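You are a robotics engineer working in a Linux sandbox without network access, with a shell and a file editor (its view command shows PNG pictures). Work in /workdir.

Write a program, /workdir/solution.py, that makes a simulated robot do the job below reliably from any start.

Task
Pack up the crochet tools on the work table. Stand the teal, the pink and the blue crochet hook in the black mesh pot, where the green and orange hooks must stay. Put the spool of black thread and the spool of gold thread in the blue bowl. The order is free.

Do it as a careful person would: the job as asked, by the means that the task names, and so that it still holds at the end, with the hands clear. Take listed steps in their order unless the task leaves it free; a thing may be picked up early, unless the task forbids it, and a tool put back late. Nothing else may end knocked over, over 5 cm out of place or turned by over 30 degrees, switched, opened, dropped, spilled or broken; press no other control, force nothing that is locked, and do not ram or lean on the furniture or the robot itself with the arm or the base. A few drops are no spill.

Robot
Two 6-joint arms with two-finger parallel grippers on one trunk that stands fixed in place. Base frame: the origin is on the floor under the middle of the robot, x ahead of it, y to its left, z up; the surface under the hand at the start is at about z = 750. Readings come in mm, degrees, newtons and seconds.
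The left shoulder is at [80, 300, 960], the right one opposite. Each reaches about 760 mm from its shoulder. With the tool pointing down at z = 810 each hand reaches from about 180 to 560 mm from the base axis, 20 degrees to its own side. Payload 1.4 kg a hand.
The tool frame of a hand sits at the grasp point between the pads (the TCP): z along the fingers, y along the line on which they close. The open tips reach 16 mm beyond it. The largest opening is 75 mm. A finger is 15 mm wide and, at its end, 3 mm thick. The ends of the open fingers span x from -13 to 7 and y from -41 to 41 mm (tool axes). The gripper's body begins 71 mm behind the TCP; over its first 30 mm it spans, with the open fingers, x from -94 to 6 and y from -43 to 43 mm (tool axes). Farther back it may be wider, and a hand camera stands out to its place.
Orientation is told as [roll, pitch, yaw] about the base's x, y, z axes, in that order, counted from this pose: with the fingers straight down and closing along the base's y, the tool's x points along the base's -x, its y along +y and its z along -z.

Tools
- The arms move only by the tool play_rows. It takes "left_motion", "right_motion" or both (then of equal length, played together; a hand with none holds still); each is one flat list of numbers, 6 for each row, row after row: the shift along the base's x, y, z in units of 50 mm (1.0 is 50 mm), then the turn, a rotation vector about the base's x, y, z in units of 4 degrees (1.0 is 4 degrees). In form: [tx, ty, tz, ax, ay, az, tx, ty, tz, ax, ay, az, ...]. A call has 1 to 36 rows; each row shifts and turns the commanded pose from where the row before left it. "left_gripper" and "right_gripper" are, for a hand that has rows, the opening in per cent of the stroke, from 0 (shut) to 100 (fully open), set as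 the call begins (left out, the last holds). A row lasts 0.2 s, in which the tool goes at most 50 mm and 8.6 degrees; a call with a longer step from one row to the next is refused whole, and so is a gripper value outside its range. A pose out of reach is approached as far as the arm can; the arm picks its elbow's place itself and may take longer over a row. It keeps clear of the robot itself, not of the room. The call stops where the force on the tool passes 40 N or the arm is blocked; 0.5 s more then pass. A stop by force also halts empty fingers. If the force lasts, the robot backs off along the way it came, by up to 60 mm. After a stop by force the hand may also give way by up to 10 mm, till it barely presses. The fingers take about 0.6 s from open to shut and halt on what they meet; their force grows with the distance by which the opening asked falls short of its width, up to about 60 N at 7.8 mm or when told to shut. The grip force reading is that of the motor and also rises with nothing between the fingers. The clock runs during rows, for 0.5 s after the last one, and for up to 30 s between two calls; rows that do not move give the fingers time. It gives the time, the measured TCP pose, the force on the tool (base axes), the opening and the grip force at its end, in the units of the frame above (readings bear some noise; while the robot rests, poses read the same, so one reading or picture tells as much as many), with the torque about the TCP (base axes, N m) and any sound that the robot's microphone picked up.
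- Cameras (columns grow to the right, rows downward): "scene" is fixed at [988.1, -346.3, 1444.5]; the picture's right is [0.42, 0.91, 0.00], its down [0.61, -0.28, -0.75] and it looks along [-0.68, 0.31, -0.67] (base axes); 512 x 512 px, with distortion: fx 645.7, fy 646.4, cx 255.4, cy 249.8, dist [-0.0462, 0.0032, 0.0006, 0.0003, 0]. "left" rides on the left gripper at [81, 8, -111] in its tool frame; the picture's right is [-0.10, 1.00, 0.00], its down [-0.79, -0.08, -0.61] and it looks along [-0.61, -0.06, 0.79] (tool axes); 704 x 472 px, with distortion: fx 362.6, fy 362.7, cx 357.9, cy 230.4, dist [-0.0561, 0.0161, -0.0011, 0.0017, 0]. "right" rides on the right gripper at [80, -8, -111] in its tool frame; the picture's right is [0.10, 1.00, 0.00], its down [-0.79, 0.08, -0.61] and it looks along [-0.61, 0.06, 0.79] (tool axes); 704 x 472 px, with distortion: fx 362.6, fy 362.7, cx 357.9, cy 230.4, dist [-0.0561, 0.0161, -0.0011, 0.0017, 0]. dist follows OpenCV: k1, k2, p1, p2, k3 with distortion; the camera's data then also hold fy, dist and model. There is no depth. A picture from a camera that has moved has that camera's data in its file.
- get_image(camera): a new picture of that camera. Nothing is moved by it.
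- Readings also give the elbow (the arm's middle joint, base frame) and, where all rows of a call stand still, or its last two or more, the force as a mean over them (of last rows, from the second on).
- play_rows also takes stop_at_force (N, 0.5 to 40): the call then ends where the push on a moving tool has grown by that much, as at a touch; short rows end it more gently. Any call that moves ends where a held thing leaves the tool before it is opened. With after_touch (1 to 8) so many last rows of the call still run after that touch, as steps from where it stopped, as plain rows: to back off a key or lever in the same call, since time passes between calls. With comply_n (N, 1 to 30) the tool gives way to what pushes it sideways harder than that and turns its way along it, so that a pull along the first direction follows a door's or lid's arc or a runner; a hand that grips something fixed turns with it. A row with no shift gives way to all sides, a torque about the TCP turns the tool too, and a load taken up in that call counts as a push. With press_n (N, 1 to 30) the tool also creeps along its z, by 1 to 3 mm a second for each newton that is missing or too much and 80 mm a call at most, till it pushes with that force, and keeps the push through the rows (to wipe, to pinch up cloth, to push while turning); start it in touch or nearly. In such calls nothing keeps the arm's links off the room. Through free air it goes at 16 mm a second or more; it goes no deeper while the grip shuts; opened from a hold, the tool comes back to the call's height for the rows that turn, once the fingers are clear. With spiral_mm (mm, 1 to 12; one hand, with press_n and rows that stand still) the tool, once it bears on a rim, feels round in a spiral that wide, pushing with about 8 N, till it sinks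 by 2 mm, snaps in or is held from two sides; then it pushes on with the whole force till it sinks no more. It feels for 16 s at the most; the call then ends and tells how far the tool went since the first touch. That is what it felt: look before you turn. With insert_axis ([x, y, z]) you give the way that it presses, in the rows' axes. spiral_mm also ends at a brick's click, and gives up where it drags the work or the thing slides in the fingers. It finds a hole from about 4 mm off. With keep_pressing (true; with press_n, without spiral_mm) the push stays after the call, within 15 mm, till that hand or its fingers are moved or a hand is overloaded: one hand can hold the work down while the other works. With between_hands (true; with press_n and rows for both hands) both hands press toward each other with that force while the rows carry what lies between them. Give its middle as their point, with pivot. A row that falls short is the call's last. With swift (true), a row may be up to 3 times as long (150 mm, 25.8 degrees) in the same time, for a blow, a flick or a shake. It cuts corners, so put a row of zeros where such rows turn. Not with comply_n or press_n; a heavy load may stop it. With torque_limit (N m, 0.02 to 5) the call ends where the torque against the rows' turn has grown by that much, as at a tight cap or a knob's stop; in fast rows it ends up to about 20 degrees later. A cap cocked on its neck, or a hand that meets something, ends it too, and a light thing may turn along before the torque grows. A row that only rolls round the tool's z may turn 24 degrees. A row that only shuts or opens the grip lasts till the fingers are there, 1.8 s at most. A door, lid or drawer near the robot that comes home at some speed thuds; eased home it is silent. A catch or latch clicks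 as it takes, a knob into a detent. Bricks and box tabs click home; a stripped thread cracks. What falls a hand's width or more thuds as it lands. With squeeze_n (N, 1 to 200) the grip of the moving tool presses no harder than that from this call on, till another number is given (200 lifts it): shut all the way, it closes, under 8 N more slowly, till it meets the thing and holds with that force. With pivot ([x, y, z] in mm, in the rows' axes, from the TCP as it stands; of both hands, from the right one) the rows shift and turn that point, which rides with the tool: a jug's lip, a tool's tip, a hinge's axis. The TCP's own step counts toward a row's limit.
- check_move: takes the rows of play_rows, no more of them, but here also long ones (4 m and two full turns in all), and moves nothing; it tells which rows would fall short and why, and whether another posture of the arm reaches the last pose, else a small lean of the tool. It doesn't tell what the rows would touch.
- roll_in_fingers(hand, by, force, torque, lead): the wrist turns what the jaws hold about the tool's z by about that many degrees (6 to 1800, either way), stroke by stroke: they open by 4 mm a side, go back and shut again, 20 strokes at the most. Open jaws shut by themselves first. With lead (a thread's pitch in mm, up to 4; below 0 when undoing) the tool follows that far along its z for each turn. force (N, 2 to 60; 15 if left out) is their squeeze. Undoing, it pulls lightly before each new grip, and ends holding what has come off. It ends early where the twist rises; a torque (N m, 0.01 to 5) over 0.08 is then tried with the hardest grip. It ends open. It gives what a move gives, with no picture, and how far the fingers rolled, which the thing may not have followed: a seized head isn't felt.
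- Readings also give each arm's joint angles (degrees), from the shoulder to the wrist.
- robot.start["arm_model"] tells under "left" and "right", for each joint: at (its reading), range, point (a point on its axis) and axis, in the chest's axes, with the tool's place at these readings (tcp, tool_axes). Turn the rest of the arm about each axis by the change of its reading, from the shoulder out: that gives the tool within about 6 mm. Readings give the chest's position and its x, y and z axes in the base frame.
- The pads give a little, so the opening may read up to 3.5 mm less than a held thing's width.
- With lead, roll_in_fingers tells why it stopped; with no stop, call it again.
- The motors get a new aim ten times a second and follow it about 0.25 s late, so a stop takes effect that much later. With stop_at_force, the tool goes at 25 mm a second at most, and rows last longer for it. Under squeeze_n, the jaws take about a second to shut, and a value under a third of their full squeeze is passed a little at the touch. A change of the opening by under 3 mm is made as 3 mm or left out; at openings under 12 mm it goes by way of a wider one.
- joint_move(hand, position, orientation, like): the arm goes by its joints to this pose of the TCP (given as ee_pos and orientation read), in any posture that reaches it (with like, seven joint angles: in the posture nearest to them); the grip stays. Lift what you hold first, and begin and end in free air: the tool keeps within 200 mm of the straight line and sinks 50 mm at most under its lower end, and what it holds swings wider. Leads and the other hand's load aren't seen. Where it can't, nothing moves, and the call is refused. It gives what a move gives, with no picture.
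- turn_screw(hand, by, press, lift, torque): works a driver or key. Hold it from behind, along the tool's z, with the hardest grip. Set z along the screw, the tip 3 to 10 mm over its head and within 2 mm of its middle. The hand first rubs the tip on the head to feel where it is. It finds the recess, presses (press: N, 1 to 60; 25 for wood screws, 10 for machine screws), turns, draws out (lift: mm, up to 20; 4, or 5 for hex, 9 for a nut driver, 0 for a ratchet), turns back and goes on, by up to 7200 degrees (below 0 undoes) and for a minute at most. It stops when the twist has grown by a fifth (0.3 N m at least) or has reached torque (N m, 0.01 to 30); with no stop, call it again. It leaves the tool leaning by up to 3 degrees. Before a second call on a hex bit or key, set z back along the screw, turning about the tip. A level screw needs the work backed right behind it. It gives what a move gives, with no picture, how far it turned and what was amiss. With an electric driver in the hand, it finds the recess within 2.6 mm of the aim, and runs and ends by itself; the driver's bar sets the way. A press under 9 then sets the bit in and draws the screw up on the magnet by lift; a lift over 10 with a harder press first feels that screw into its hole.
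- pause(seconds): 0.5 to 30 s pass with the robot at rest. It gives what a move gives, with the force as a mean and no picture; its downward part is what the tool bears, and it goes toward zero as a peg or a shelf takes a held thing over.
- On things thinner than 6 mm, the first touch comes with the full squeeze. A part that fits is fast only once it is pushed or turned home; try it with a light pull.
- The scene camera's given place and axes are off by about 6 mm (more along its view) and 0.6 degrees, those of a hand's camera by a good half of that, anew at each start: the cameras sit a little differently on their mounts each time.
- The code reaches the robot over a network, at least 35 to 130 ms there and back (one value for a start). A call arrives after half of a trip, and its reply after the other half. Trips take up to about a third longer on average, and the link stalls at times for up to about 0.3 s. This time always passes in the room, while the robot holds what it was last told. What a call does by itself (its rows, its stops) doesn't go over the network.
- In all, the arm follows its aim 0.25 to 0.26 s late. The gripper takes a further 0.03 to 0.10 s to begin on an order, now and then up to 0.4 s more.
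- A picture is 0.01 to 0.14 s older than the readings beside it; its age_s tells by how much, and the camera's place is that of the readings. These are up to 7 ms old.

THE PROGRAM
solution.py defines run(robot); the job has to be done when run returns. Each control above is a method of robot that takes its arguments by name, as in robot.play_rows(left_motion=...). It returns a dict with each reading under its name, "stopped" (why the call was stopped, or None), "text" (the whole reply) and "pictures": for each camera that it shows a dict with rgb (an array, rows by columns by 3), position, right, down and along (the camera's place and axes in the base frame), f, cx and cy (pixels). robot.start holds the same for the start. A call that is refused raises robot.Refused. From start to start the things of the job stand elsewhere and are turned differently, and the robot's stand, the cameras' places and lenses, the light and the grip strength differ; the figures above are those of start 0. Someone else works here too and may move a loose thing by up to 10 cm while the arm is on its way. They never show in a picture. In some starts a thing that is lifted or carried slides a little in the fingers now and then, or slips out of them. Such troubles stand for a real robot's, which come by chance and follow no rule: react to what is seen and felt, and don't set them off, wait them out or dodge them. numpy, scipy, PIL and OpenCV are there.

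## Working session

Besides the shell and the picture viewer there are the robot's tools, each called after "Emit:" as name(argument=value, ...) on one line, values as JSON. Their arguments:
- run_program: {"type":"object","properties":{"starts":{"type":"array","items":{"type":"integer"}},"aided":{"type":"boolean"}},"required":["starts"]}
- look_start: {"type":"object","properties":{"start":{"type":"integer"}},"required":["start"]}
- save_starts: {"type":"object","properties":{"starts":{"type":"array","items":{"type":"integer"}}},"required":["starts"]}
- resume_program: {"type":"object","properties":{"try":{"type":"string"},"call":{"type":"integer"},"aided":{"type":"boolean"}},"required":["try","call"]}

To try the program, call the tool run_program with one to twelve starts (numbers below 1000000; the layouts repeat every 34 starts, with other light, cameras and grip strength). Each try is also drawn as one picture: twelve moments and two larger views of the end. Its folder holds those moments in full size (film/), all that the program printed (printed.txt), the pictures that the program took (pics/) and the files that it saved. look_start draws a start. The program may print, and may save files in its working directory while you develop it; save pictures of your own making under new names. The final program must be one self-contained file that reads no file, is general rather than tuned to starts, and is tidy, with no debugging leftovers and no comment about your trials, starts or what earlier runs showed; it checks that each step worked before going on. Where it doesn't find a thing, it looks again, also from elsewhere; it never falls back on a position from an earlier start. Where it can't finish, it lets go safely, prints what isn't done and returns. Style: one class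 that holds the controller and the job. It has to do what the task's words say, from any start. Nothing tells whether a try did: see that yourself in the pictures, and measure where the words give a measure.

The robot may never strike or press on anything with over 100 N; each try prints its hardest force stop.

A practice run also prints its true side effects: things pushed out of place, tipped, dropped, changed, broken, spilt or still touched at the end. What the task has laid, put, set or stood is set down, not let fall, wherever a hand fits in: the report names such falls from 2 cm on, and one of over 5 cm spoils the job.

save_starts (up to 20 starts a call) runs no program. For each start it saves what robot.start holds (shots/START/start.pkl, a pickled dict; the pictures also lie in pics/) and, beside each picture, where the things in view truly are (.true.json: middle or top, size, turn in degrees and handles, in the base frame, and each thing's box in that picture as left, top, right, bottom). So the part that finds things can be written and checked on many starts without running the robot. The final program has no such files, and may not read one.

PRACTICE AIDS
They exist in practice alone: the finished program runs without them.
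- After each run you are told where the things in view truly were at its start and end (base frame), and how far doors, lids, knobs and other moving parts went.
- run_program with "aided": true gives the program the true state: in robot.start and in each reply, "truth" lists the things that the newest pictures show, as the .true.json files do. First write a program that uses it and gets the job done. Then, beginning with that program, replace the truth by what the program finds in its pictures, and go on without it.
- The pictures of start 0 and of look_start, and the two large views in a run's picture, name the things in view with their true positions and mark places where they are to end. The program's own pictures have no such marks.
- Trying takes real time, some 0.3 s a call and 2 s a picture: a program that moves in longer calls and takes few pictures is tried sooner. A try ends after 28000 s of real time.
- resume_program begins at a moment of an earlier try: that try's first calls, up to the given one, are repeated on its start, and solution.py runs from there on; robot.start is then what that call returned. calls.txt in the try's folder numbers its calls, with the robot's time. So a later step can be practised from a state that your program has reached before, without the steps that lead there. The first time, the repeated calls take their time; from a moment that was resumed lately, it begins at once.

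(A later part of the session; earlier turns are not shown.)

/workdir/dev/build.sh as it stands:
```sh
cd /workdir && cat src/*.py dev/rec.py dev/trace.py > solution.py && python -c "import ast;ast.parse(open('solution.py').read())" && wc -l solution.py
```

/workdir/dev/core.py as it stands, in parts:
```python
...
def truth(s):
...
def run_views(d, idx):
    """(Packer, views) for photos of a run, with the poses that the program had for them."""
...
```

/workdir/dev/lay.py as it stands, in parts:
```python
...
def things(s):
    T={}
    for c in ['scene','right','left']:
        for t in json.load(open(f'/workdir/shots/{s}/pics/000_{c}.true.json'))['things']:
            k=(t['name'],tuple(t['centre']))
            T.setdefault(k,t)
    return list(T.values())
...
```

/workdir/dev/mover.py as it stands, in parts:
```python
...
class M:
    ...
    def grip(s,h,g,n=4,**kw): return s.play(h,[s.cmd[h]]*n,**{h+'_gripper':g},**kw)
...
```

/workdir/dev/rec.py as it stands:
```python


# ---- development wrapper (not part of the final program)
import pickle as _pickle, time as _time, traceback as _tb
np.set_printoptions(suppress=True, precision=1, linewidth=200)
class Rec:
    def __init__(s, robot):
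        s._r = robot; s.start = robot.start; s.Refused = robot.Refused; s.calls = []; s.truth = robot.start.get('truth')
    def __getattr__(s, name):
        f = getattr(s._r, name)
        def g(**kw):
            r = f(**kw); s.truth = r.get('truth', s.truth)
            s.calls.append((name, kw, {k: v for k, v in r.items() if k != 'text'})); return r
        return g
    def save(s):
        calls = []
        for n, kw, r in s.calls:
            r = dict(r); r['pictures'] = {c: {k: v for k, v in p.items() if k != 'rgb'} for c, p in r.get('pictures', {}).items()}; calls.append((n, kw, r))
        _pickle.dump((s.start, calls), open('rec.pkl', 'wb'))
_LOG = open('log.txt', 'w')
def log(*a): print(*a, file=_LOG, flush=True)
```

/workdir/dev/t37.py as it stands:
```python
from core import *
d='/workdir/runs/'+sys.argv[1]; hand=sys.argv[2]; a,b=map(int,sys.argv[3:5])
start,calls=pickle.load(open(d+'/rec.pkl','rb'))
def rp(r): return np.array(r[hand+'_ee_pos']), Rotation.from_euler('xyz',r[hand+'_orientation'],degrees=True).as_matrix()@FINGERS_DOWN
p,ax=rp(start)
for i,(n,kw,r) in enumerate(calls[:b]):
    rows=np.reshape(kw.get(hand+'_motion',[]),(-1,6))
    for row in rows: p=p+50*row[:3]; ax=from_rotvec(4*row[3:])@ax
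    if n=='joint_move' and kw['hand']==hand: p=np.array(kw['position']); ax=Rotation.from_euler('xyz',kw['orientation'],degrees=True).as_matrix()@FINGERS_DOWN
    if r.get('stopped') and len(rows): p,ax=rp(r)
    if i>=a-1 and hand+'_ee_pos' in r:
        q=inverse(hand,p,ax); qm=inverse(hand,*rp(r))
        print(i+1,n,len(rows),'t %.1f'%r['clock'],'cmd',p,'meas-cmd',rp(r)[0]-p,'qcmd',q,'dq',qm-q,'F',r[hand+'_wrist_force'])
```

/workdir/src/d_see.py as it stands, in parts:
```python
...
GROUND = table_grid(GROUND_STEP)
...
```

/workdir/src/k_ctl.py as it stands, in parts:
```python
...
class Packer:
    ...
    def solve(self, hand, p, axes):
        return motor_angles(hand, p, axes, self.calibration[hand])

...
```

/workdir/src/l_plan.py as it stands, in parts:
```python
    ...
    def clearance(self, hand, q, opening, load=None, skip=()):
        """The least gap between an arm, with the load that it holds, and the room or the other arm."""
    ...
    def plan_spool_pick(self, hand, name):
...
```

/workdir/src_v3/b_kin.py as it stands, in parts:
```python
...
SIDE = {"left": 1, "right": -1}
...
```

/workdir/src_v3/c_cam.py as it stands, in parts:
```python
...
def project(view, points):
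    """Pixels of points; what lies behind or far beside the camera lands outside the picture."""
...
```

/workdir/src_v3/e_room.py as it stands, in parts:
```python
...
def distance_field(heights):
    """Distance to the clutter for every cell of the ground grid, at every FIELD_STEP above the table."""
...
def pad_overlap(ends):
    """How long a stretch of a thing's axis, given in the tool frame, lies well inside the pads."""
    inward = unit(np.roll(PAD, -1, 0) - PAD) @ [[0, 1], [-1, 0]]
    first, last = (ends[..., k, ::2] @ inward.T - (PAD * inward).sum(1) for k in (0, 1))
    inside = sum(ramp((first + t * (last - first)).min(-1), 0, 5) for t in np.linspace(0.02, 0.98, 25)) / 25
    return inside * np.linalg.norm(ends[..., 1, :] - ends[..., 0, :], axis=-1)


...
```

```bash
cd /workdir && cat src/c_cam.py
```

```text
# ---------------------------------------------------------------- cameras

# Hull of one finger, measured from its pad, and the outlines of both as the left camera sees them.
FINGER_HULL = np.array([(7, 0, 17), (7, 3.5, 16), (7, 10, -14), (7, 25, -54), (7, 25, -72), (7, 2, -72),
                        (-6, 0, 17), (-13, 0, 13), (-60, 2, -30), (-94, 2, -50), (-94, 25, -72)], float)
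FINGER_OUTLINES = [
    [(6, -40.8, 15.4), (6, -43, 6), (6, -45.3, -7.5), (6, -46.6, -12.7), (6, -50.7, -21.2), (6, -54.8, -29.8)],
    [(6, 40.5, 13.9), (6, 42.4, 1.5), (6, 45, -10.6), (6, 47.1, -16.7), (6, 51.7, -28.7)],
    [(4.5, -37.5, 16.4), (-1.6, -37.5, 15.7), (-8.1, -38, 13.8), (-18.2, -38.7, 5.5), (-36.5, -40, -12.4)],
    [(4.1, 37.5, 17.7), (-5.3, 37.5, 18.7), (-15.1, 38, 13.9), (-25.4, 38.7, 5.7), (-41.7, 40, -11.4)]]


def nominal_seat(hand):
    """Place and axes (right, down, along) of a hand's camera in the tool frame."""
    s = SIDE[hand]
    axes = [[-0.0974 * s, -0.787, -0.6092], [0.9952, -0.077 * s, -0.0597 * s], [0, -0.6122, 0.7907]]
    return np.array([80.45, 7.9 * s, -111.5]), Rotation.from_matrix(axes).as_matrix()


def make_view(name, picture):
    axes = Rotation.from_matrix(np.column_stack([picture[k] for k in ("right", "down", "along")])).as_matrix()
    lens = np.array([[picture["f"], 0, picture["cx"]], [0, picture.get("fy", picture["f"]), picture["cy"]], [0, 0, 1.0]])
    return Record(name=name, rgb=np.asarray(picture["rgb"]), place=np.array(picture["position"], float), axes=axes,
                  lens=lens, dist=np.array(picture.get("dist", np.zeros(5)), float))


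def project(view, points):
    """Pixels of points; what lies behind or far beside the camera lands outside the picture."""
    c = (points - view.place) @ view.axes
    depth = np.maximum(c[..., 2], 0.6 * np.hypot(c[..., 0], c[..., 1]) + 1e-6)
    x, y = c[..., 0] / depth, c[..., 1] / depth
    k1, k2, p1, p2, k3 = view.dist
    r2 = x * x + y * y
    gain = 1 + r2 * (k1 + r2 * (k2 + r2 * k3))
    u = x * gain + 2 * p1 * x * y + p2 * (r2 + 2 * x * x)
    v = y * gain + 2 * p2 * x * y + p1 * (r2 + 2 * y * y)
    return np.stack([view.lens[0, 0] * u + view.lens[0, 2], view.lens[1, 1] * v + view.lens[1, 2]], -1)


def rays(view, pixels):
    flat = cv2.undistortPoints(np.asarray(pixels, float).reshape(-1, 1, 2), view.lens, view.dist)[:, 0]
    return unit(np.column_stack([flat, np.ones(len(flat))]) @ view.axes.T)


def meet_plane(origin, directions, point, normal=UP):
    return origin + directions * (((point - origin) @ normal) / (directions @ normal))[..., None]


def sample(image, pixels):
    """The image's values at pixels of any shape; 0 outside."""
    flat = pixels.reshape(-1, 2).astype(np.float32)
    rows = np.resize(flat, (-(-len(flat) // 512), 512, 2))
    values = cv2.remap(image, rows, None, cv2.INTER_LINEAR)
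    return values.reshape((-1,) + image.shape[2:])[:len(flat)].reshape(pixels.shape[:-1] + image.shape[2:])


def blur(image, sigma):
    return cv2.GaussianBlur(image, (0, 0), sigma)


def fill_hull(mask, view, points):
    ahead = (points - view.place) @ view.axes[:, 2] > 5
    if ahead.sum() > 2:
        cv2.fillConvexPoly(mask, cv2.convexHull(project(view, points[ahead]).astype(np.int32)), 1)
    return mask


def robot_mask(view, arms, margin):
    """1 where the robot hides the room; arms maps a hand to its joint points, tool axes and opening."""
    mask = np.zeros(view.rgb.shape[:2], np.uint8)
    ball = unit(np.array(np.meshgrid(*[[-1.0, 0, 1]] * 3)).reshape(3, -1).T)
    for hand, (joints, tool, opening) in arms.items():
        for s in (1, -1):
            fill_hull(mask, view, joints[4] + ((FINGER_HULL + [0, opening / 2, 0]) * [1, s, 1]) @ tool.T)
        body = np.array(np.meshgrid([7.0, -95], [-50.0, 50], [-63.0, -100])).reshape(3, -1).T
        fill_hull(mask, view, joints[4] + body @ tool.T)
        if hand != view.name:
            neck, stalk, lens = joints[4] + np.array([[-44, 0, -100], [-20, 0, -124], [86, 0, -124]]) @ tool.T
            for a, b, radius in [(joints[0], joints[1], 45), (joints[1], joints[2], 45), (joints[2], joints[3], 62),
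                                 (joints[3], neck, 42), (stalk, lens, 14)]:
                fill_hull(mask, view, np.vstack([a + radius * ball, b + radius * ball]))
    return cv2.dilate(mask, np.ones((2 * margin + 1,) * 2, np.uint8))


def seat_from_fingers(hand, views):
    """The camera's place in the tool frame, from the outline of the open fingers, which never moves."""
    slopes = []
    for view in views:
        grey = blur(np.log(view.rgb.mean(2, dtype=np.float32) + 10), 0.8)
        slopes.append(np.hypot(cv2.Sobel(grey, cv2.CV_32F, 1, 0), cv2.Sobel(grey, cv2.CV_32F, 0, 1)))
    edges = np.sqrt(np.minimum(np.median(slopes, 0), 0.8)).astype(np.float32)
    edges -= blur(edges, 5)
    outline = np.vstack([np.linspace(a, b, 8) for line in FINGER_OUTLINES for a, b in zip(line, line[1:])])
    outline[:, 1] *= SIDE[hand]
    place, axes = nominal_seat(hand)
    camera = Record(place=np.zeros(3), axes=axes, lens=views[0].lens, dist=views[0].dist)
    for span, steps, sigma in ((10, 21, 1.5), (1.6, 9, 0.7), (0.4, 9, 0.5)):
        places = place + np.array(np.meshgrid(*[np.linspace(-span, span, steps)] * 3)).reshape(3, -1).T
        place = places[sample(blur(edges, sigma), project(camera, outline - places[:, None])).mean(1).argmax()]
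    return place


# ---------------------------------------------------------------- registration on the cloth

def table_grid(step):
    x, y = np.meshgrid(np.arange(270.0, 920, step), np.arange(-500.0, 500, step), indexing="ij")
    return np.stack([x, y, np.full_like(x, TABLE)], -1)


CLOTH_STEP = 1.5
CLOTH = table_grid(CLOTH_STEP)


def pixel_size(view, points):
    """Length on the table that one pixel covers."""
    return ((points - view.place) ** 2).sum(-1) / max(view.place[2] - TABLE, 1) / view.lens[0, 0]


def cloth_texture(view):
    """The bare cloth's mottling as seen from above, and the weight that each of its cells deserves."""
    smooth = blur(view.rgb.astype(np.float32), 1.2)
    bare = (np.ptp(smooth, axis=2) < 0.22 * (smooth.max(2) + 25)) & (smooth.mean(2) < 115) & (view.hidden == 0)
    bare = cv2.erode(bare.astype(np.uint8), np.ones((5, 5), np.uint8)).astype(np.float32)
    pixels, size = project(view, CLOTH), pixel_size(view, CLOTH)
    valid = ((sample(bare, pixels) > 0.99) & (size < 3.5)).astype(np.float32)
    grey = sample(np.log(blur(view.rgb.mean(2, dtype=np.float32), 0.8) + 12), pixels) * valid
    fine, broad = (blur(grey, sigma) / (blur(valid, sigma) + 1e-4) for sigma in (1.2, 7))
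    return np.clip(fine - broad, -0.12, 0.12) * valid, (valid / (1 + size)).astype(np.float32)


def blend_textures(textures):
    weight = sum(w for _, w in textures)
    return sum(t * w for t, w in textures) / (weight + 1e-6), weight


def match_textures(a, b, radius, step=16, half=16):
    """Pairs of table points at which two textures show the same patch, outliers removed."""
    shared = cv2.blur(((a[1] > 0) & (b[1] > 0)).astype(np.float32), (2 * half + 1,) * 2)
    edge = half + radius
    pairs = []
    for i, j in np.argwhere(shared[edge:-edge:step, edge:-edge:step] > 0.7) * step + edge:
        fit = cv2.matchTemplate(b[0][i - edge:i + edge + 1, j - edge:j + edge + 1],
                                a[0][i - half:i + half + 1, j - half:j + half + 1], cv2.TM_CCOEFF_NORMED)
        r, c = np.unravel_index(fit.argmax(), fit.shape)
        if fit[r, c] > 0.5 and 0 < r < 2 * radius and 0 < c < 2 * radius:
            peak = [k - radius + (f[0] - f[2]) / (2 * (f[0] + f[2] - 2 * f[1]) - 1e-9)
                    for k, f in ((r, fit[r - 1:r + 2, c]), (c, fit[r, c - 1:c + 2]))]
            pairs.append((CLOTH[i, j], CLOTH[i, j] + CLOTH_STEP * np.append(peak, 0)))
    pairs = np.array(pairs).reshape(-1, 2, 3)
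    if len(pairs) < 8:
        return pairs[:0]
    warp, inliers = cv2.findHomography(pairs[:, 0, :2].copy(), pairs[:, 1, :2].copy(), cv2.RANSAC, 3.0)
    return pairs[:0] if warp is None or inliers.sum() < 8 else pairs[inliers.ravel() > 0]


def register(view, reference, radii, spread):
    """Correct a view's pose till its cloth agrees with the reference; False leaves it as it was."""
    place, axes, change = view.place, view.axes, np.zeros(6)
    for radius in radii:
        pairs = match_textures(cloth_texture(view), reference, radius, step=12)
        if len(pairs) < 10:
            view.place, view.axes = place, axes
            return False
        seen = (pairs[:, 0] - view.place) @ view.axes

        def misfit(x):
            hits = meet_plane(place + x[:3], seen @ (from_rotvec(x[3:]) @ axes).T, TABLE * UP)
            return np.append((hits - pairs[:, 1])[:, :2], x / np.repeat(spread, 3))

        change = least_squares(misfit, change, loss="soft_l1").x
        view.place, view.axes = place + change[:3], from_rotvec(change[3:]) @ axes
    return True


def camera_pose(hand, q, seat, calibration):
    p, tool = true_pose(hand, q, calibration)
    return p + tool @ (seat + calibration[13:16]), tool @ from_rotvec(calibration[16:19]) @ nominal_seat(hand)[1]


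def soften(errors, scale):
    """Errors for a least-squares fit in which outliers count less."""
    return errors / (1 + (errors / scale) ** 2) ** 0.25


def adjust(views, seats, calibrations, scene_pose):
    """Bundle adjustment of the views' poses and both arms' calibrations over all pairs of views."""
    textures = [cloth_texture(view) for view in views]
    index, seen, spread = [], [], []
    for a in range(len(views)):
        for b in range(a):
            pairs = match_textures(textures[a], textures[b], 6, step=22)
            index += [(a, b)] * len(pairs)
            seen.append(np.stack([(pairs[:, k] - views[v].place) @ views[v].axes for k, v in enumerate((a, b))], 1))
            spread.append(0.6 + 0.3 * (pixel_size(views[a], pairs[:, 0]) + pixel_size(views[b], pairs[:, 1])))
    index, seen, spread = np.array(index, int).reshape(-1, 2), np.vstack(seen), np.concatenate(spread)
    places, axes = np.array([v.place for v in views]), np.array([v.axes for v in views])
    own = {name: [i for i, v in enumerate(views) if v.name == name] for name in ("scene", *SIDE)}

    def unpack(x):
        change = x[:6 * len(views)].reshape(-1, 6)
        arms = dict(zip(SIDE, x[6 * len(views):].reshape(2, -1)))
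        return places + change[:, :3], from_rotvec(change[:, 3:]) @ axes, arms

    def misfit(x):
        place, axis, arms = unpack(x)
        hits = meet_plane(place[index], np.einsum("nkij,nkj->nki", axis[index], seen), TABLE * UP)
        terms = [soften((hits[:, 0] - hits[:, 1])[:, :2] / spread[:, None], 1)]
        for name, rows in own.items():
            if rows and name == "scene":
                terms += [(place[rows] - scene_pose[0]) / 5, to_rotvec(axis[rows] @ scene_pose[1].T) / 0.45]
            elif rows:
                p, a = camera_pose(name, np.array([views[i].q for i in rows]), seats[name], arms[name])
                terms += [soften((place[rows] - p) / 0.7, 1.5), soften(to_rotvec(axis[rows] @ a.transpose(0, 2, 1)) / 0.13, 1.5)]
        terms += [(arms[hand] - ARM_MEAN) / ARM_SPREAD for hand in SIDE]
        return np.concatenate([t.ravel() for t in terms])

    start = np.concatenate([np.zeros(6 * len(views)), calibrations["left"], calibrations["right"]])
    place, axis, arms = unpack(least_squares(misfit, start, method="lm", ftol=1e-3, max_nfev=8 * len(start)).x)
    for view, p, a in zip(views, place, axis):
        view.place, view.axes = p, a
    return arms
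```

```bash
cd /workdir/dev && cat > t42.py <<'E'
from core import *
m,views=run_views('035_start80',[0,2,3,9,10,15]); H=m.heights.copy()
print(truth(12)['black'])
c=m.things['black'].mean(0)
ims=[]
for v in views[:5]:
    u=project(v,c+[-40,-20,0]).astype(int); im=np.pad(v.rgb,((120,120),(120,120),(0,0)))[max(u[1],0):max(u[1],0)+240,max(u[0],0):max(u[0],0)+240]
    ims.append(cv2.resize(im if im.size else np.zeros((9,9,3),np.uint8),(400,400),interpolation=cv2.INTER_CUBIC))
sel=(np.abs(GROUND[:,0,0]-700)<120); sj=(np.abs(GROUND[0,:,1]+60)<120)
h=H[sel][:,sj]; hm=cv2.applyColorMap(np.clip(h*3,0,255).astype(np.uint8),cv2.COLORMAP_JET)[...,::-1]
hm=cv2.resize(hm,(400,400),interpolation=cv2.INTER_NEAREST); cv2.circle(hm,(int((c[1]+180)/240*400),int((c[0]-580)/240*400)),16,(255,255,255),2); ims.append(hm)
cv2.imwrite('o.png',np.vstack([np.hstack(ims[:3]),np.hstack(ims[3:])])[...,::-1])
for cut in (0,5,10,20):
    m.heights=np.maximum(H-cut,0); m.field=distance_field(m.heights)
    for hand in SIDE:
        p=m.plan_spool_pick(hand,'black')
        if p:
            q=m.solve(hand,p.p,p.axes); z=p.axes[:,2]
            print(cut,hand,'hd %.0f pit %.0f yt %.0f op %.0f'%(np.degrees(np.arctan2(z[1],z[0])),np.degrees(np.arccos(-z[2])),np.degrees(np.arcsin(p.axes[2,1])),p.opening),p.p,'top',p.grip[1][::2],'c %.1f'%p.cost,'ov %.1f'%pad_overlap(p.grip),q,'room %.1f'%m.clearance(hand,q,p.opening,skip=['black']))
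E
python t42.py
```

```text
{'name': 'thread spool', 'centre': [780.0, -28.0, 778.0], 'size': [20.0, 20.0, 56.0], 'yaw': 113.0, 'tilt': 0, 'foot_top_z': [750.0, 806.0], 'box': [372, 382, 394, 421]}
0 right hd 41 pit 74 yt -38 op 46 [768.2 -26.7 800.1] top [ 0.8 11.2] c 29.5 ov 3.8 [ 17.7  87.8  31.2 -16.   66.9 -43.4] room 5.3
5 right hd 41 pit 74 yt -38 op 46 [768.6 -28.8 796.6] top [-3.2 11.2] c 27.3 ov 6.2 [ 17.5  88.3  31.  -16.2  66.7 -43.5] room 4.5
10 right hd 41 pit 76 yt -39 op 46 [768.6 -28.4 795.9] top [-3.1 10.9] c 24.9 ov 6.8 [ 17.4  88.   33.6 -20.7  66.4 -42.7] room 5.1
20 right hd 34 pit 74 yt -38 op 46 [769.7 -26.  794.3] top [-4.2  8.2] c 21.9 ov 9.2 [ 19.5  88.3  31.6 -17.8  75.3 -40.7] room 5.5
```

View /workdir/dev/o.png

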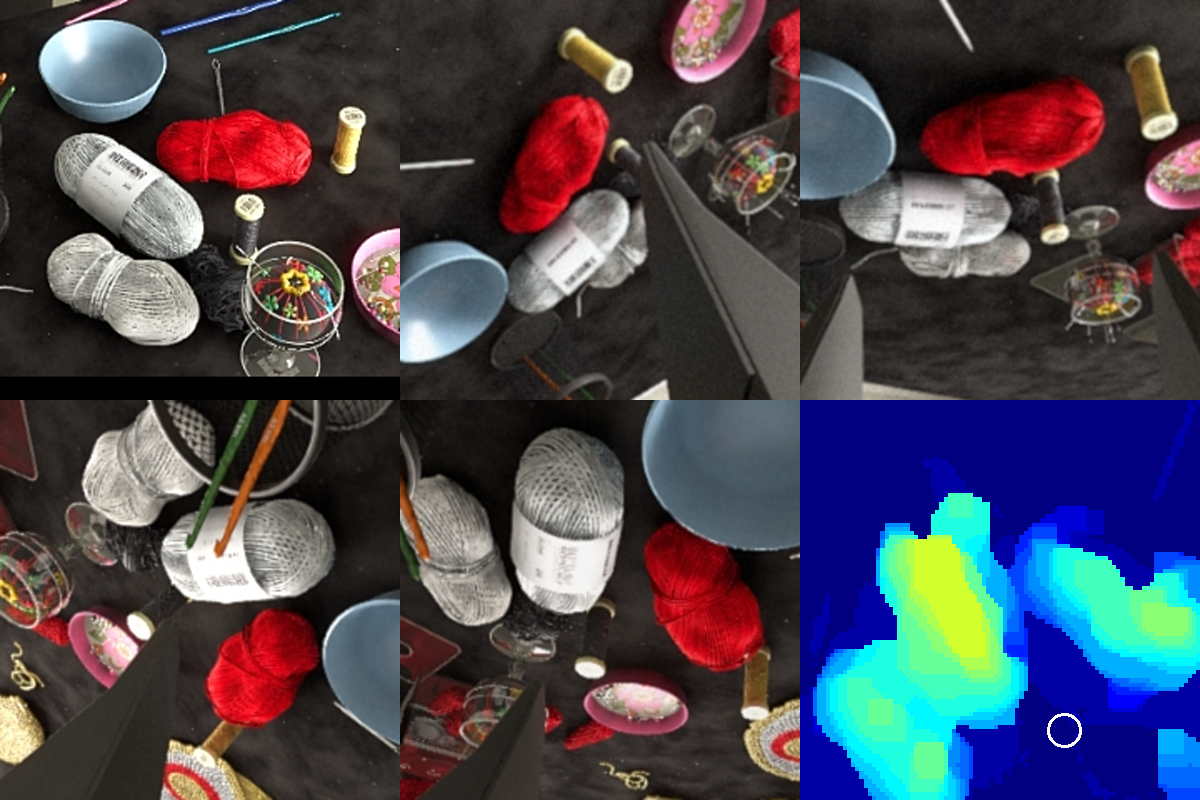

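```bash
cd /workdir && sed -n 150,200p runs/035_start80/log.txt | grep -v -E "set_opening|fit_rim|find_vessel" | cut -c1-200; grep -n -B8 -A2 "out of reach" runs/035_start40/log.txt | cut -c1-200
```

```text
 [153] grasp teal <left p[562.7,188.,767.5] hd-89 pit23 yt0 c3.8 opening=28.00 style=[-1.,23.,0.]> True
  [155] glide left [562.7,188.,791.5] -> at[564.2,187.8,796.6] err[1.6,-0.1,5.2] rot0.5 w27.9 g0 F[-1.3,0.7,2.1]
  [156] glide left [562.7,188.,779.5] -> at[561.4,188.,777.1] err[-1.2,0.,-2.3] rot0.3 w27.9 g0 F[-4.,0.8,1.1]
  [157] settle left 2.50 2 -> at[563.,188.1,780.1] err[0.3,0.1,0.7] rot0.3 w27.9 g0 F[-7.1,1.,0.6]
  [158] glide left [562.7,188.,765.5] -> at[564.,187.8,768.4] err[1.4,-0.2,3.] rot0.5 w27.9 g0 F[0.4,0.3,1.6]
  [159] glide left [562.7,188.,762.5] -> at[564.1,188.,768.3] err[1.5,0.,5.9] rot0.5 w27.9 g0 F[0.,-0.2,2.9]
  [161] glide left [562.7,188.,837.5] -> at[562.,187.3,835.8] err[-0.7,-0.7,-1.6] rot0.4 w2.7 g24 F[-2.4,0.8,-1.3]
take_hook teal -> True
insertion_styles teal -> .
plan_lay left teal [19.1,0.,8.7,-118.,0.,66.9] [0.4,0.,0.9] -> <left p[494.4,-1.8,767.5] hd-75 pit23 yt0 c6.4 opening=. ends=[490.7,12.,752.,529.3,-132.,752.]>
[161] put_down <left p[494.4,-1.8,767.5] hd-75 pit23 yt0 c6.4 opening=. ends=[490.7,12.,752.,529.3,-132.,752.]>
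 [162] travel left -> at[494.5,-2.3,837.1] err[0.1,-0.6,-0.4] rot0.5 w2.7 g25 F[-3.6,1.7,0.3]
 [163] glide left [494.4,-1.8,791.5] -> at[494.,-1.9,794.9] err[-0.4,-0.2,3.5] rot0.5 w2.7 g24 F[-0.4,0.3,1.6]
 [164] glide left [494.4,-1.8,779.5] -> at[492.8,-0.4,777.7] err[-1.5,1.3,-1.7] rot0.7 w2.7 g24 F[-3.4,2.6,1.1]
 [165] settle left 2.50 2 -> at[495.1,-3.2,778.] err[0.8,-1.5,-1.4] rot0.4 w2.7 g24 F[0.2,0.6,-0.1]
 [166] glide left [494.4,-1.8,765.5] -> at[496.2,-3.6,768.3] err[1.9,-1.9,2.9] rot0.6 w2.7 g24 F[-4.5,1.9,2.3]
 [167] glide left [494.4,-1.8,762.5] -> at[496.1,-4.,767.6] err[1.8,-2.3,5.2] rot0.7 w2.7 g25 F[1.1,-1.1,2.2]
 [167] release [0.,0.,75.]
  [169] glide left [494.3,-1.7,837.4] -> at[494.4,-2.4,830.1] err[0.1,-0.7,-7.3] rot0.5 w19.6 g0 F[0.5,-0.9,-2.2]
[170] travel left -> at[330.8,340.2,984.5] err[0.8,0.2,-0.4] rot0.4 w19.6 g0 F[3.1,-0.8,0.6]
park  -> None
[170] take_hook teal
 insertion_styles teal -> .
 plan_hook_pick right teal -> <right p[527.5,-123.2,768.] hd105 pit11 yt0 c2.8 opening=28.00 style=[1.,12.,1.1]>
 [170] approach teal <right p[527.5,-123.2,768.] hd105 pit11 yt0 c2.8 opening=28.00 style=[1.,12.,1.1]>
  [171] travel right -> at[531.8,-124.9,837.] err[4.3,-1.6,-1.] rot0.6 w75.0 g0 F[-4.,-0.5,0.5]
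  [173] settle right 3.00 2 -> at[530.8,-121.1,842.7] err[3.3,2.2,4.7] rot0.9 w75.0 g0 F[6.,1.,-0.1]
  [174] photo #56 right
  find_hook teal -> None
!!! [174] approach: the teal hook is not seen where it was
[174] recover 
 [176] travel right -> at[327.1,-337.5,985.6] err[-2.8,2.5,0.6] rot0.3 w75.0 g0 F[3.5,-0.6,1.8]
[177] survey 
[209] take_stock 
 identify gold -> <ends=[589.2,-65.9,754.,589.2,-65.9,810.] score=0.62>
 identify black -> <ends=[787.4,42.4,761.5,778.,-12.5,767.1] score=0.50>
 identify teal -> <ends=[468.4,99.5,752.,506.8,-44.5,752.] score=0.93 share=1.00>
 identify pink -> <ends=[447.2,92.5,752.2,474.9,-53.9,752.2] score=0.95 share=1.00>
 identify blue -> <ends=[522.,173.5,753.,523.3,24.5,753.] score=0.92 share=1.00>
 identify green -> <ends=[667.2,-160.7,878.,676.1,-245.6,755.9] score=0.62 share=1.00>
 identify orange -> <ends=[660.2,-246.7,755.7,652.1,-162.8,878.6] score=0.87 share=1.00>
park  -> None
[209] take_hook pink
 insertion_styles pink -> .
210- fit_rim pot [672.7,-266.3,848.] [-0.1,-1.,-0.5,0.3,0.9,0.] -> <centre=[673.8,-266.2,847.3] score=0.65>
211- find_hook pink 2.50 -> <ends=[635.7,-291.5,983.3,649.3,-262.7,837.8] score=0.36 share=0.66>
212- measure_grip  -> [4.4,-0.5,-3.]
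213- [132] glide right [634.1,-269.8,926.8] -> at[633.8,-269.7,925.9] err[-0.2,0.2,-0.8] rot0.3 w3.4 g24 F[-2.2,-2.1,1.1]
214- [133] glide right [636.2,-264.9,901.3] -> at[636.8,-265.3,902.6] err[0.7,-0.4,1.3] rot0.5 w3.4 g24 F[0.9,0.1,2.1]
215- [134] glide right [637.3,-262.2,887.6] -> at[637.9,-262.1,887.9] err[0.7,0.2,0.3] rot0.6 w3.4 g24 F[1.2,0.1,2.1]
216- [134] release 24 [-15.6,21.4,36.4]
217-  [135] set_opening right 24 5 -> at[637.8,-262.1,887.7] err[0.6,0.2,0.2] rot0.7 w24.3 g0 F[-2.6,-2.6,0.8]
218:!!! [136] play: the right arm's move was cut short (out of reach)
219-[136] recover 
220- [137] travel left -> at[328.8,339.9,985.] err[-1.2,-0.1,0.] rot0.3 w74.6 g0 F[1.7,0.4,0.8]
```

```bash
cd /workdir/dev && python t37.py 035_start40 right 133 139 | cut -c1-200; sed -n 134,138p ../runs/035_start40/calls.txt | cut -c1-400; grep -h "cut short" ../runs/0[23]*/log.txt | sed 's/.*cut short//' | cut -c1-60 | sort | uniq -c
```

```text
133 play_rows 8 t 304.4 cmd [ 631.2 -261.9  898.5] meas-cmd [ 2.3 -2.   7.1] qcmd [  19.7   59.3   59.5   40.6  141.7 -103.4] dq [-0.4 -0.9  0.1 -0.3 -0.6 -0.7] F [0.9, 0.1, 2.1]
134 play_rows 6 t 306.4 cmd [ 633.5 -257.9  886.3] meas-cmd [ 1.  -2.6  4.5] qcmd [  20.    61.3   58.3   40.2  141.4 -102.7] dq [-0.3 -0.7  0.4 -0.4 -0.3 -0.3] F [1.2, 0.1, 2.1]
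135 play_rows 5 t 308.2 cmd [ 633.5 -257.9  886.3] meas-cmd [ 0.9 -2.6  4.3] qcmd [  20.    61.3   58.3   40.2  141.4 -102.7] dq [-0.3 -0.8  0.5 -0.5 -0.3 -0.2] F [-2.6, -2.6, 0.8]
136 play_rows 10 t 310.0 cmd [ 617.9 -236.9  931.4] meas-cmd [  8.2 -14.3 -34.2] qcmd [ 22.8  56.9  56.2  49.4 142.5 -98.5] dq [-1.9  2.9  2.  -5.7 -1.1 -2.8] F [0.7, -0.5, -2.4]
137 play_rows 0 t 314.2 cmd [ 617.9 -236.9  931.4] meas-cmd [  8.2 -13.7 -33.1] qcmd [ 22.8  56.9  56.2  49.4 142.5 -98.5] dq [-1.8  2.7  2.1 -5.7 -1.1 -2.8] F [1.2, 0.2, -1.7]
138 joint_move 0 t 315.0 cmd [ 617.9 -236.9  931.4] meas-cmd [  8.3 -13.7 -33. ] qcmd [ 22.8  56.9  56.2  49.4 142.5 -98.5] dq [-1.8  2.9  1.7 -5.4 -1.  -2.6] F [1.8, 0.2, -1.6]
139 play_rows 7 t 317.1 cmd [ 610.4 -223.6  967.3] meas-cmd [  9.  -13.9 -32.9] qcmd [ 24.6  54.6  52.4  55.8 143.2 -96. ] dq [-1.9  2.3  2.8 -5.6 -1.  -2.9] F [0.9, -1.6, -2.6]
134 306.4 s play_rows
135 308.2 s play_rows
136 310.0 s play_rows
137 314.2 s play_rows
138 315.0 s joint_move
      1  (out of reach)
      1  (stopped in row 1 (left hand): the held thing left the tool
      4  (stopped in row 10 (right hand): the held thing left the to
      3  (stopped in row 11 (right hand): the held thing left the to
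      1  (stopped in row 3 (right hand): the force on the tool passe
      1  (stopped in row 5 (right hand): the held thing left the too
      1  (stopped in row 6 (right hand): the held thing left the too
      3  (stopped in row 8 (right hand): the held thing left the too
      4  (stopped in row 9 (right hand): the held thing left the too
```

```bash
cd /workdir && sh dev/build.sh && cat dev/brief.sh
```

```text
1908 solution.py
# key events of the runs given
for d in "$@"; do echo "== $d"; grep -E '!!!|^\[[0-9]+\] (take_spool|take_hook|put_down|survey)|Traceback|Error|^real' $d/log.txt | cut -c1-170 | sed -E 's/^\[([0-9]+)\] take_(spool|hook) /\1:/; s/^\[([0-9]+)\] put_down.*/\1:LAY/; s/^\[([0-9]+)\] survey.*/\1:SURVEY/' | tr '\n' ' '; echo; done
```

Emit:
run_program(starts=[103,104,106,109,112,113])

```text
start 103: the program ran to its end; ended at 502 s after 220 calls; force stops 0; side effects: none; picture: runs/037_start103/film.png
truly, at the start (base frame, mm): crochet hook middle [543.0, 199.0, 752.0], turned 101.0 degrees; hook pot middle [620.0, -170.0, 799.0], turned 0.0 degrees; crochet hook middle [421.0, 90.0, 752.0], turned 110.0 degrees; crochet hook middle [480.0, 145.0, 753.0], turned 90.0 degrees; thread spool middle [718.0, 38.0, 778.0], turned -165.0 degrees; sorting bowl middle [539.0, -21.0, 773.0], turned 173.0 degrees; thread spool middle [710.0, 184.0, 778.0], turned 101.0 degrees; crochet hook middle [611.0, -160.0, 817.0], turned 95.0 degrees; crochet hook middle [627.0, -159.0, 817.0], turned 96.0 degrees; wool needle middle [565.0, 90.0, 751.0], turned 158.0 degrees; fringed eye patch middle [696.0, 329.0, 752.0], its own corners [[581.0, 276.0, 752.0], [778.0, 224.0, 752.0], [815.0, 366.0, 752.0], [623.0, 441.0, 752.0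]], 100% lying open; yarn end middle [692.0, -162.0, 751.0]; yarn skein middle [653.0, 59.0, 770.0]; banded yarn skein middle [662.0, -45.0, 774.0]; part-used yarn skein middle [736.0, -78.0, 769.0]; sewing pin middle [801.0, 151.0, 755.0], turned 15.0 degrees
truly, at the end (base frame, mm): crochet hook middle [628.0, -184.0, 816.0], turned 71.0 degrees; hook pot middle [620.0, -170.0, 799.0], turned 0.0 degrees; crochet hook middle [610.0, -187.0, 821.0], turned 101.0 degrees; crochet hook middle [608.0, -178.0, 818.0], turned 80.0 degrees; thread spool middle [546.0, -24.0, 782.0], turned -177.0 degrees; sorting bowl middle [539.0, -21.0, 773.0], turned 173.0 degrees; thread spool middle [526.0, -13.0, 782.0], turned 72.0 degrees; crochet hook middle [616.0, -160.0, 816.0], turned 93.0 degrees; crochet hook middle [624.0, -159.0, 816.0], turned 97.0 degrees; wool needle middle [565.0, 90.0, 751.0], turned 158.0 degrees; fringed eye patch middle [696.0, 329.0, 752.0], its own corners [[581.0, 276.0, 752.0], [778.0, 224.0, 752.0], [815.0, 366.0, 752.0], [623.0, 441.0, 752.0]], 100% lying open
All is packed.

start 104: the program ran to its end; ended at 515 s after 221 calls; force stops 0; side effects: none; picture: runs/037_start104/film.png
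truly, at the start (base frame, mm): crochet hook middle [520.0, 124.0, 752.0], turned 90.0 degrees; hook pot middle [620.0, -220.0, 799.0], turned 0.0 degrees; crochet hook middle [437.0, 133.0, 752.0], turned 95.0 degrees; crochet hook middle [465.0, 103.0, 753.0], turned 90.0 degrees; thread spool middle [713.0, 93.0, 778.0], turned 52.0 degrees; sorting bowl middle [510.0, -90.0, 773.0], turned 0.0 degrees; thread spool middle [504.0, 15.0, 778.0], turned -6.0 degrees; crochet hook middle [611.0, -210.0, 817.0], turned 95.0 degrees; crochet hook middle [627.0, -209.0, 817.0], turned 96.0 degrees; fringed eye patch middle [696.0, 279.0, 752.0], its own corners [[581.0, 226.0, 752.0], [778.0, 174.0, 752.0], [815.0, 316.0, 752.0], [623.0, 391.0, 752.0]], 100% lying open; yarn end middle [692.0, -212.0, 751.0]; wool needle middle [565.0, 40.0, 751.0], turned 158.0 degrees; banded yarn skein middle [662.0, -95.0, 774.0]; part-used yarn skein middle [736.0, -128.0, 769.0]; yarn skein middle [653.0, 9.0, 770.0]; yarn tangle middle [760.0, -62.0, 762.0]
truly, at the end (base frame, mm): crochet hook middle [629.0, -198.0, 822.0], turned 114.0 degrees; hook pot middle [620.0, -220.0, 799.0], turned 0.0 degrees; crochet hook middle [603.0, -207.0, 820.0], turned -96.0 degrees; crochet hook middle [607.0, -211.0, 820.0], turned -94.0 degrees; thread spool middle [519.0, -98.0, 782.0], turned 29.0 degrees; sorting bowl middle [510.0, -90.0, 773.0], turned 0.0 degrees; thread spool middle [505.0, -83.0, 782.0], turned -24.0 degrees; crochet hook middle [614.0, -210.0, 817.0], turned 94.0 degrees; crochet hook middle [623.0, -209.0, 816.0], turned 100.0 degrees; fringed eye patch middle [696.0, 279.0, 752.0], its own corners [[581.0, 226.0, 752.0], [778.0, 174.0, 752.0], [815.0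, 316.0, 752.0], [623.0, 391.0, 752.0]], 100% lying open; yarn end middle [692.0, -212.0, 751.0]
All is packed.

start 106: the program ran to its end; ended at 682 s after 295 calls; force stops 0; side effects: none; picture: runs/037_start106/film.png
truly, at the start (base frame, mm): crochet hook middle [649.0, 102.0, 752.0], turned -6.0 degrees; hook pot middle [620.0, -220.0, 799.0], turned 0.0 degrees; crochet hook middle [441.0, 184.0, 752.0], turned 98.0 degrees; crochet hook middle [480.0, 95.0, 753.0], turned 90.0 degrees; thread spool middle [717.0, 6.0, 778.0], turned 147.0 degrees; sorting bowl middle [504.0, -81.0, 773.0], turned -77.0 degrees; thread spool middle [536.0, 99.0, 778.0], turned -109.0 degrees; crochet hook middle [611.0, -210.0, 817.0], turned 95.0 degrees; crochet hook middle [627.0, -209.0, 817.0], turned 96.0 degrees; fringed eye patch middle [696.0, 279.0, 752.0], its own corners [[581.0, 226.0, 752.0], [778.0, 174.0, 752.0], [815.0, 316.0, 752.0], [623.0, 391.0, 752.0]], 100% lying open; wool needle middle [565.0, 40.0, 751.0], turned 158.0 degrees; banded yarn skein middle [662.0, -95.0, 774.0]; part-used yarn skein middle [736.0, -128.0, 769.0]; yarn skein middle [653.0, 9.0, 770.0]; yarn tangle middle [760.0, -62.0, 762.0]
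truly, at the end (base frame, mm): crochet hook middle [633.0, -208.0, 817.0], turned 99.0 degrees; hook pot middle [620.0, -220.0, 799.0], turned 0.0 degrees; crochet hook middle [612.0, -237.0, 818.0], turned 118.0 degrees; crochet hook middle [611.0, -207.0, 819.0], turned -93.0 degrees; thread spool middle [513.0, -87.0, 782.0], turned 129.0 degrees; sorting bowl middle [504.0, -81.0, 773.0], turned -77.0 degrees; thread spool middle [487.0, -74.0, 782.0], turned -115.0 degrees; crochet hook middle [617.0, -210.0, 816.0], turned 89.0 degrees; crochet hook middle [627.0, -209.0, 817.0], turned 95.0 degrees; fringed eye patch middle [696.0, 279.0, 752.0], its own corners [[581.0, 226.0, 752.0], [778.0, 174.0, 752.0], [815.0, 316.0, 752.0], [623.0, 391.0, 752.0]], 100% lying open; wool needle middle [565.0, 40.0, 751.0], turned 158.0 degrees
Looking again, because the right arm's move was cut short (stopped in row 10 (right hand): the held thing left the tool; the commanded pose is now the measured one).
All is packed.

start 109: the program ran to its end; ended at 569 s after 236 calls; force stops 0; side effects: none; picture: runs/037_start109/film.png
truly, at the start (base frame, mm): crochet hook middle [570.0, 74.0, 752.0], turned 90.0 degrees; hook pot middle [670.0, -270.0, 799.0], turned 0.0 degrees; crochet hook middle [477.0, -165.0, 752.0], turned -100.0 degrees; crochet hook middle [522.0, 128.0, 753.0], turned 95.0 degrees; thread spool middle [762.0, -30.0, 778.0], turned 138.0 degrees; sorting bowl middle [563.0, -109.0, 773.0], turned -1.0 degrees; thread spool middle [678.0, 24.0, 778.0], turned 88.0 degrees; crochet hook middle [661.0, -260.0, 817.0], turned 95.0 degrees; crochet hook middle [677.0, -259.0, 817.0], turned 96.0 degrees; banded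 yarn skein middle [712.0, -145.0, 774.0]; yarn end middle [742.0, -262.0, 751.0]; fringed eye patch middle [746.0, 229.0, 752.0], its own corners [[631.0, 176.0, 752.0], [828.0, 124.0, 752.0], [865.0, 266.0, 752.0], [673.0, 341.0, 752.0]], 100% lying open; wool needle middle [615.0, -10.0, 751.0], turned 158.0 degrees; yarn skein middle [703.0, -41.0, 770.0]; part-used yarn skein middle [786.0, -178.0, 769.0]
truly, at the end (base frame, mm): crochet hook middle [679.0, -284.0, 817.0], turned -108.0 degrees; hook pot middle [670.0, -270.0, 799.0], turned 0.0 degrees; crochet hook middle [662.0, -289.0, 822.0], turned -64.0 degrees; crochet hook middle [680.0, -278.0, 818.0], turned 113.0 degrees; thread spool middle [576.0, -114.0, 782.0], turned 154.0 degrees; sorting bowl middle [563.0, -109.0, 773.0], turned 0.0 degrees; thread spool middle [544.0, -102.0, 782.0], turned 73.0 degrees; crochet hook middle [661.0, -261.0, 817.0], turned 96.0 degrees; crochet hook middle [668.0, -260.0, 816.0], turned 100.0 degrees
All is packed.

start 112: the program ran to its end; ended at 486 s after 216 calls; force stops 0; side effects: none; picture: runs/037_start112/film.png
truly, at the start (base frame, mm): crochet hook middle [520.0, 174.0, 752.0], turned 90.0 degrees; hook pot middle [620.0, -170.0, 799.0], turned 0.0 degrees; crochet hook middle [408.0, 97.0, 752.0], turned 95.0 degrees; crochet hook middle [471.0, 132.0, 753.0], turned 96.0 degrees; thread spool middle [614.0, 135.0, 778.0], turned 90.0 degrees; sorting bowl middle [537.0, -23.0, 773.0], turned -86.0 degrees; thread spool middle [665.0, 140.0, 778.0], turned 82.0 degrees; crochet hook middle [611.0, -160.0, 817.0], turned 95.0 degrees; crochet hook middle [627.0, -159.0, 817.0], turned 96.0 degrees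; wool needle middle [565.0, 90.0, 751.0], turned 158.0 degrees; fringed eye patch middle [696.0, 329.0, 752.0], its own corners [[581.0, 276.0, 752.0], [778.0, 224.0, 752.0], [815.0, 366.0, 752.0], [623.0, 441.0, 752.0]], 100% lying open; yarn end middle [692.0, -162.0, 751.0]; yarn skein middle [653.0, 59.0, 770.0]; banded yarn skein middle [662.0, -45.0, 774.0]; part-used yarn skein middle [736.0, -78.0, 769.0]
truly, at the end (base frame, mm): crochet hook middle [626.0, -183.0, 816.0], turned 69.0 degrees; hook pot middle [620.0, -170.0, 799.0], turned 0.0 degrees; crochet hook middle [611.0, -186.0, 822.0], turned 106.0 degrees; crochet hook middle [605.0, -175.0, 818.0], turned 67.0 degrees; thread spool middle [522.0, -16.0, 782.0], turned 79.0 degrees; sorting bowl middle [537.0, -23.0, 773.0], turned -86.0 degrees; thread spool middle [553.0, -33.0, 782.0], turned 83.0 degrees; crochet hook middle [614.0, -160.0, 817.0], turned 92.0 degrees; crochet hook middle [624.0, -159.0, 816.0], turned 98.0 degrees; wool needle middle [565.0, 90.0, 751.0], turned 158.0 degrees; fringed eye patch middle [696.0, 329.0, 752.0], its own corners [[581.0, 276.0, 752.0], [778.0, 224.0, 752.0], [815.0, 366.0, 752.0], [623.0, 441.0, 752.0]], 100% lying open
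All is packed.

start 113: the program ran to its end; ended at 610 s after 260 calls; force stops 0; side effects: none; picture: runs/037_start113/film.png
truly, at the start (base frame, mm): crochet hook middle [509.0, 154.0, 752.0], turned 78.0 degrees; hook pot middle [620.0, -220.0, 799.0], turned 0.0 degrees; crochet hook middle [432.0, 87.0, 752.0], turned 103.0 degrees; crochet hook middle [432.0, -103.0, 753.0], turned -86.0 degrees; thread spool middle [643.0, 97.0, 778.0], turned 124.0 degrees; sorting bowl middle [532.0, -65.0, 773.0], turned 166.0 degrees; thread spool middle [560.0, 121.0, 778.0], turned 16.0 degrees; crochet hook middle [611.0, -210.0, 817.0], turned 95.0 degrees; crochet hook middle [627.0, -209.0, 817.0], turned 96.0 degrees; fringed eye patch middle [696.0, 279.0, 752.0], its own corners [[581.0, 226.0, 752.0], [778.0, 174.0, 752.0], [815.0, 316.0, 752.0], [623.0, 391.0, 752.0]], 100% lying open; wool needle middle [565.0, 40.0, 751.0], turned 158.0 degrees; banded yarn skein middle [662.0, -95.0, 774.0]; part-used yarn skein middle [736.0, -128.0, 769.0]; yarn skein middle [653.0, 9.0, 770.0]
truly, at the end (base frame, mm): crochet hook middle [604.0, -212.0, 818.0], turned -90.0 degrees; hook pot middle [620.0, -220.0, 799.0], turned 0.0 degrees; crochet hook middle [624.0, -209.0, 816.0], turned 101.0 degrees; crochet hook middle [629.0, -233.0, 818.0], turned -105.0 degrees; thread spool middle [518.0, -55.0, 782.0], turned 119.0 degrees; sorting bowl middle [532.0, -65.0, 773.0], turned 166.0 degrees; thread spool middle [536.0, -68.0, 782.0], turned -3.0 degrees; crochet hook middle [611.0, -211.0, 817.0], turned 96.0 degrees; crochet hook middle [619.0, -210.0, 816.0], turned 100.0 degrees; fringed eye patch middle [696.0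, 279.0, 752.0], its own corners [[581.0, 226.0, 752.0], [778.0, 174.0, 752.0], [815.0, 316.0, 752.0], [623.0, 391.0, 752.0]], 100% lying open
Looking again, because the right arm's move was cut short (stopped in row 7 (right hand): the held thing left the tool; the commanded pose is now the measured one).
All is packed.
```

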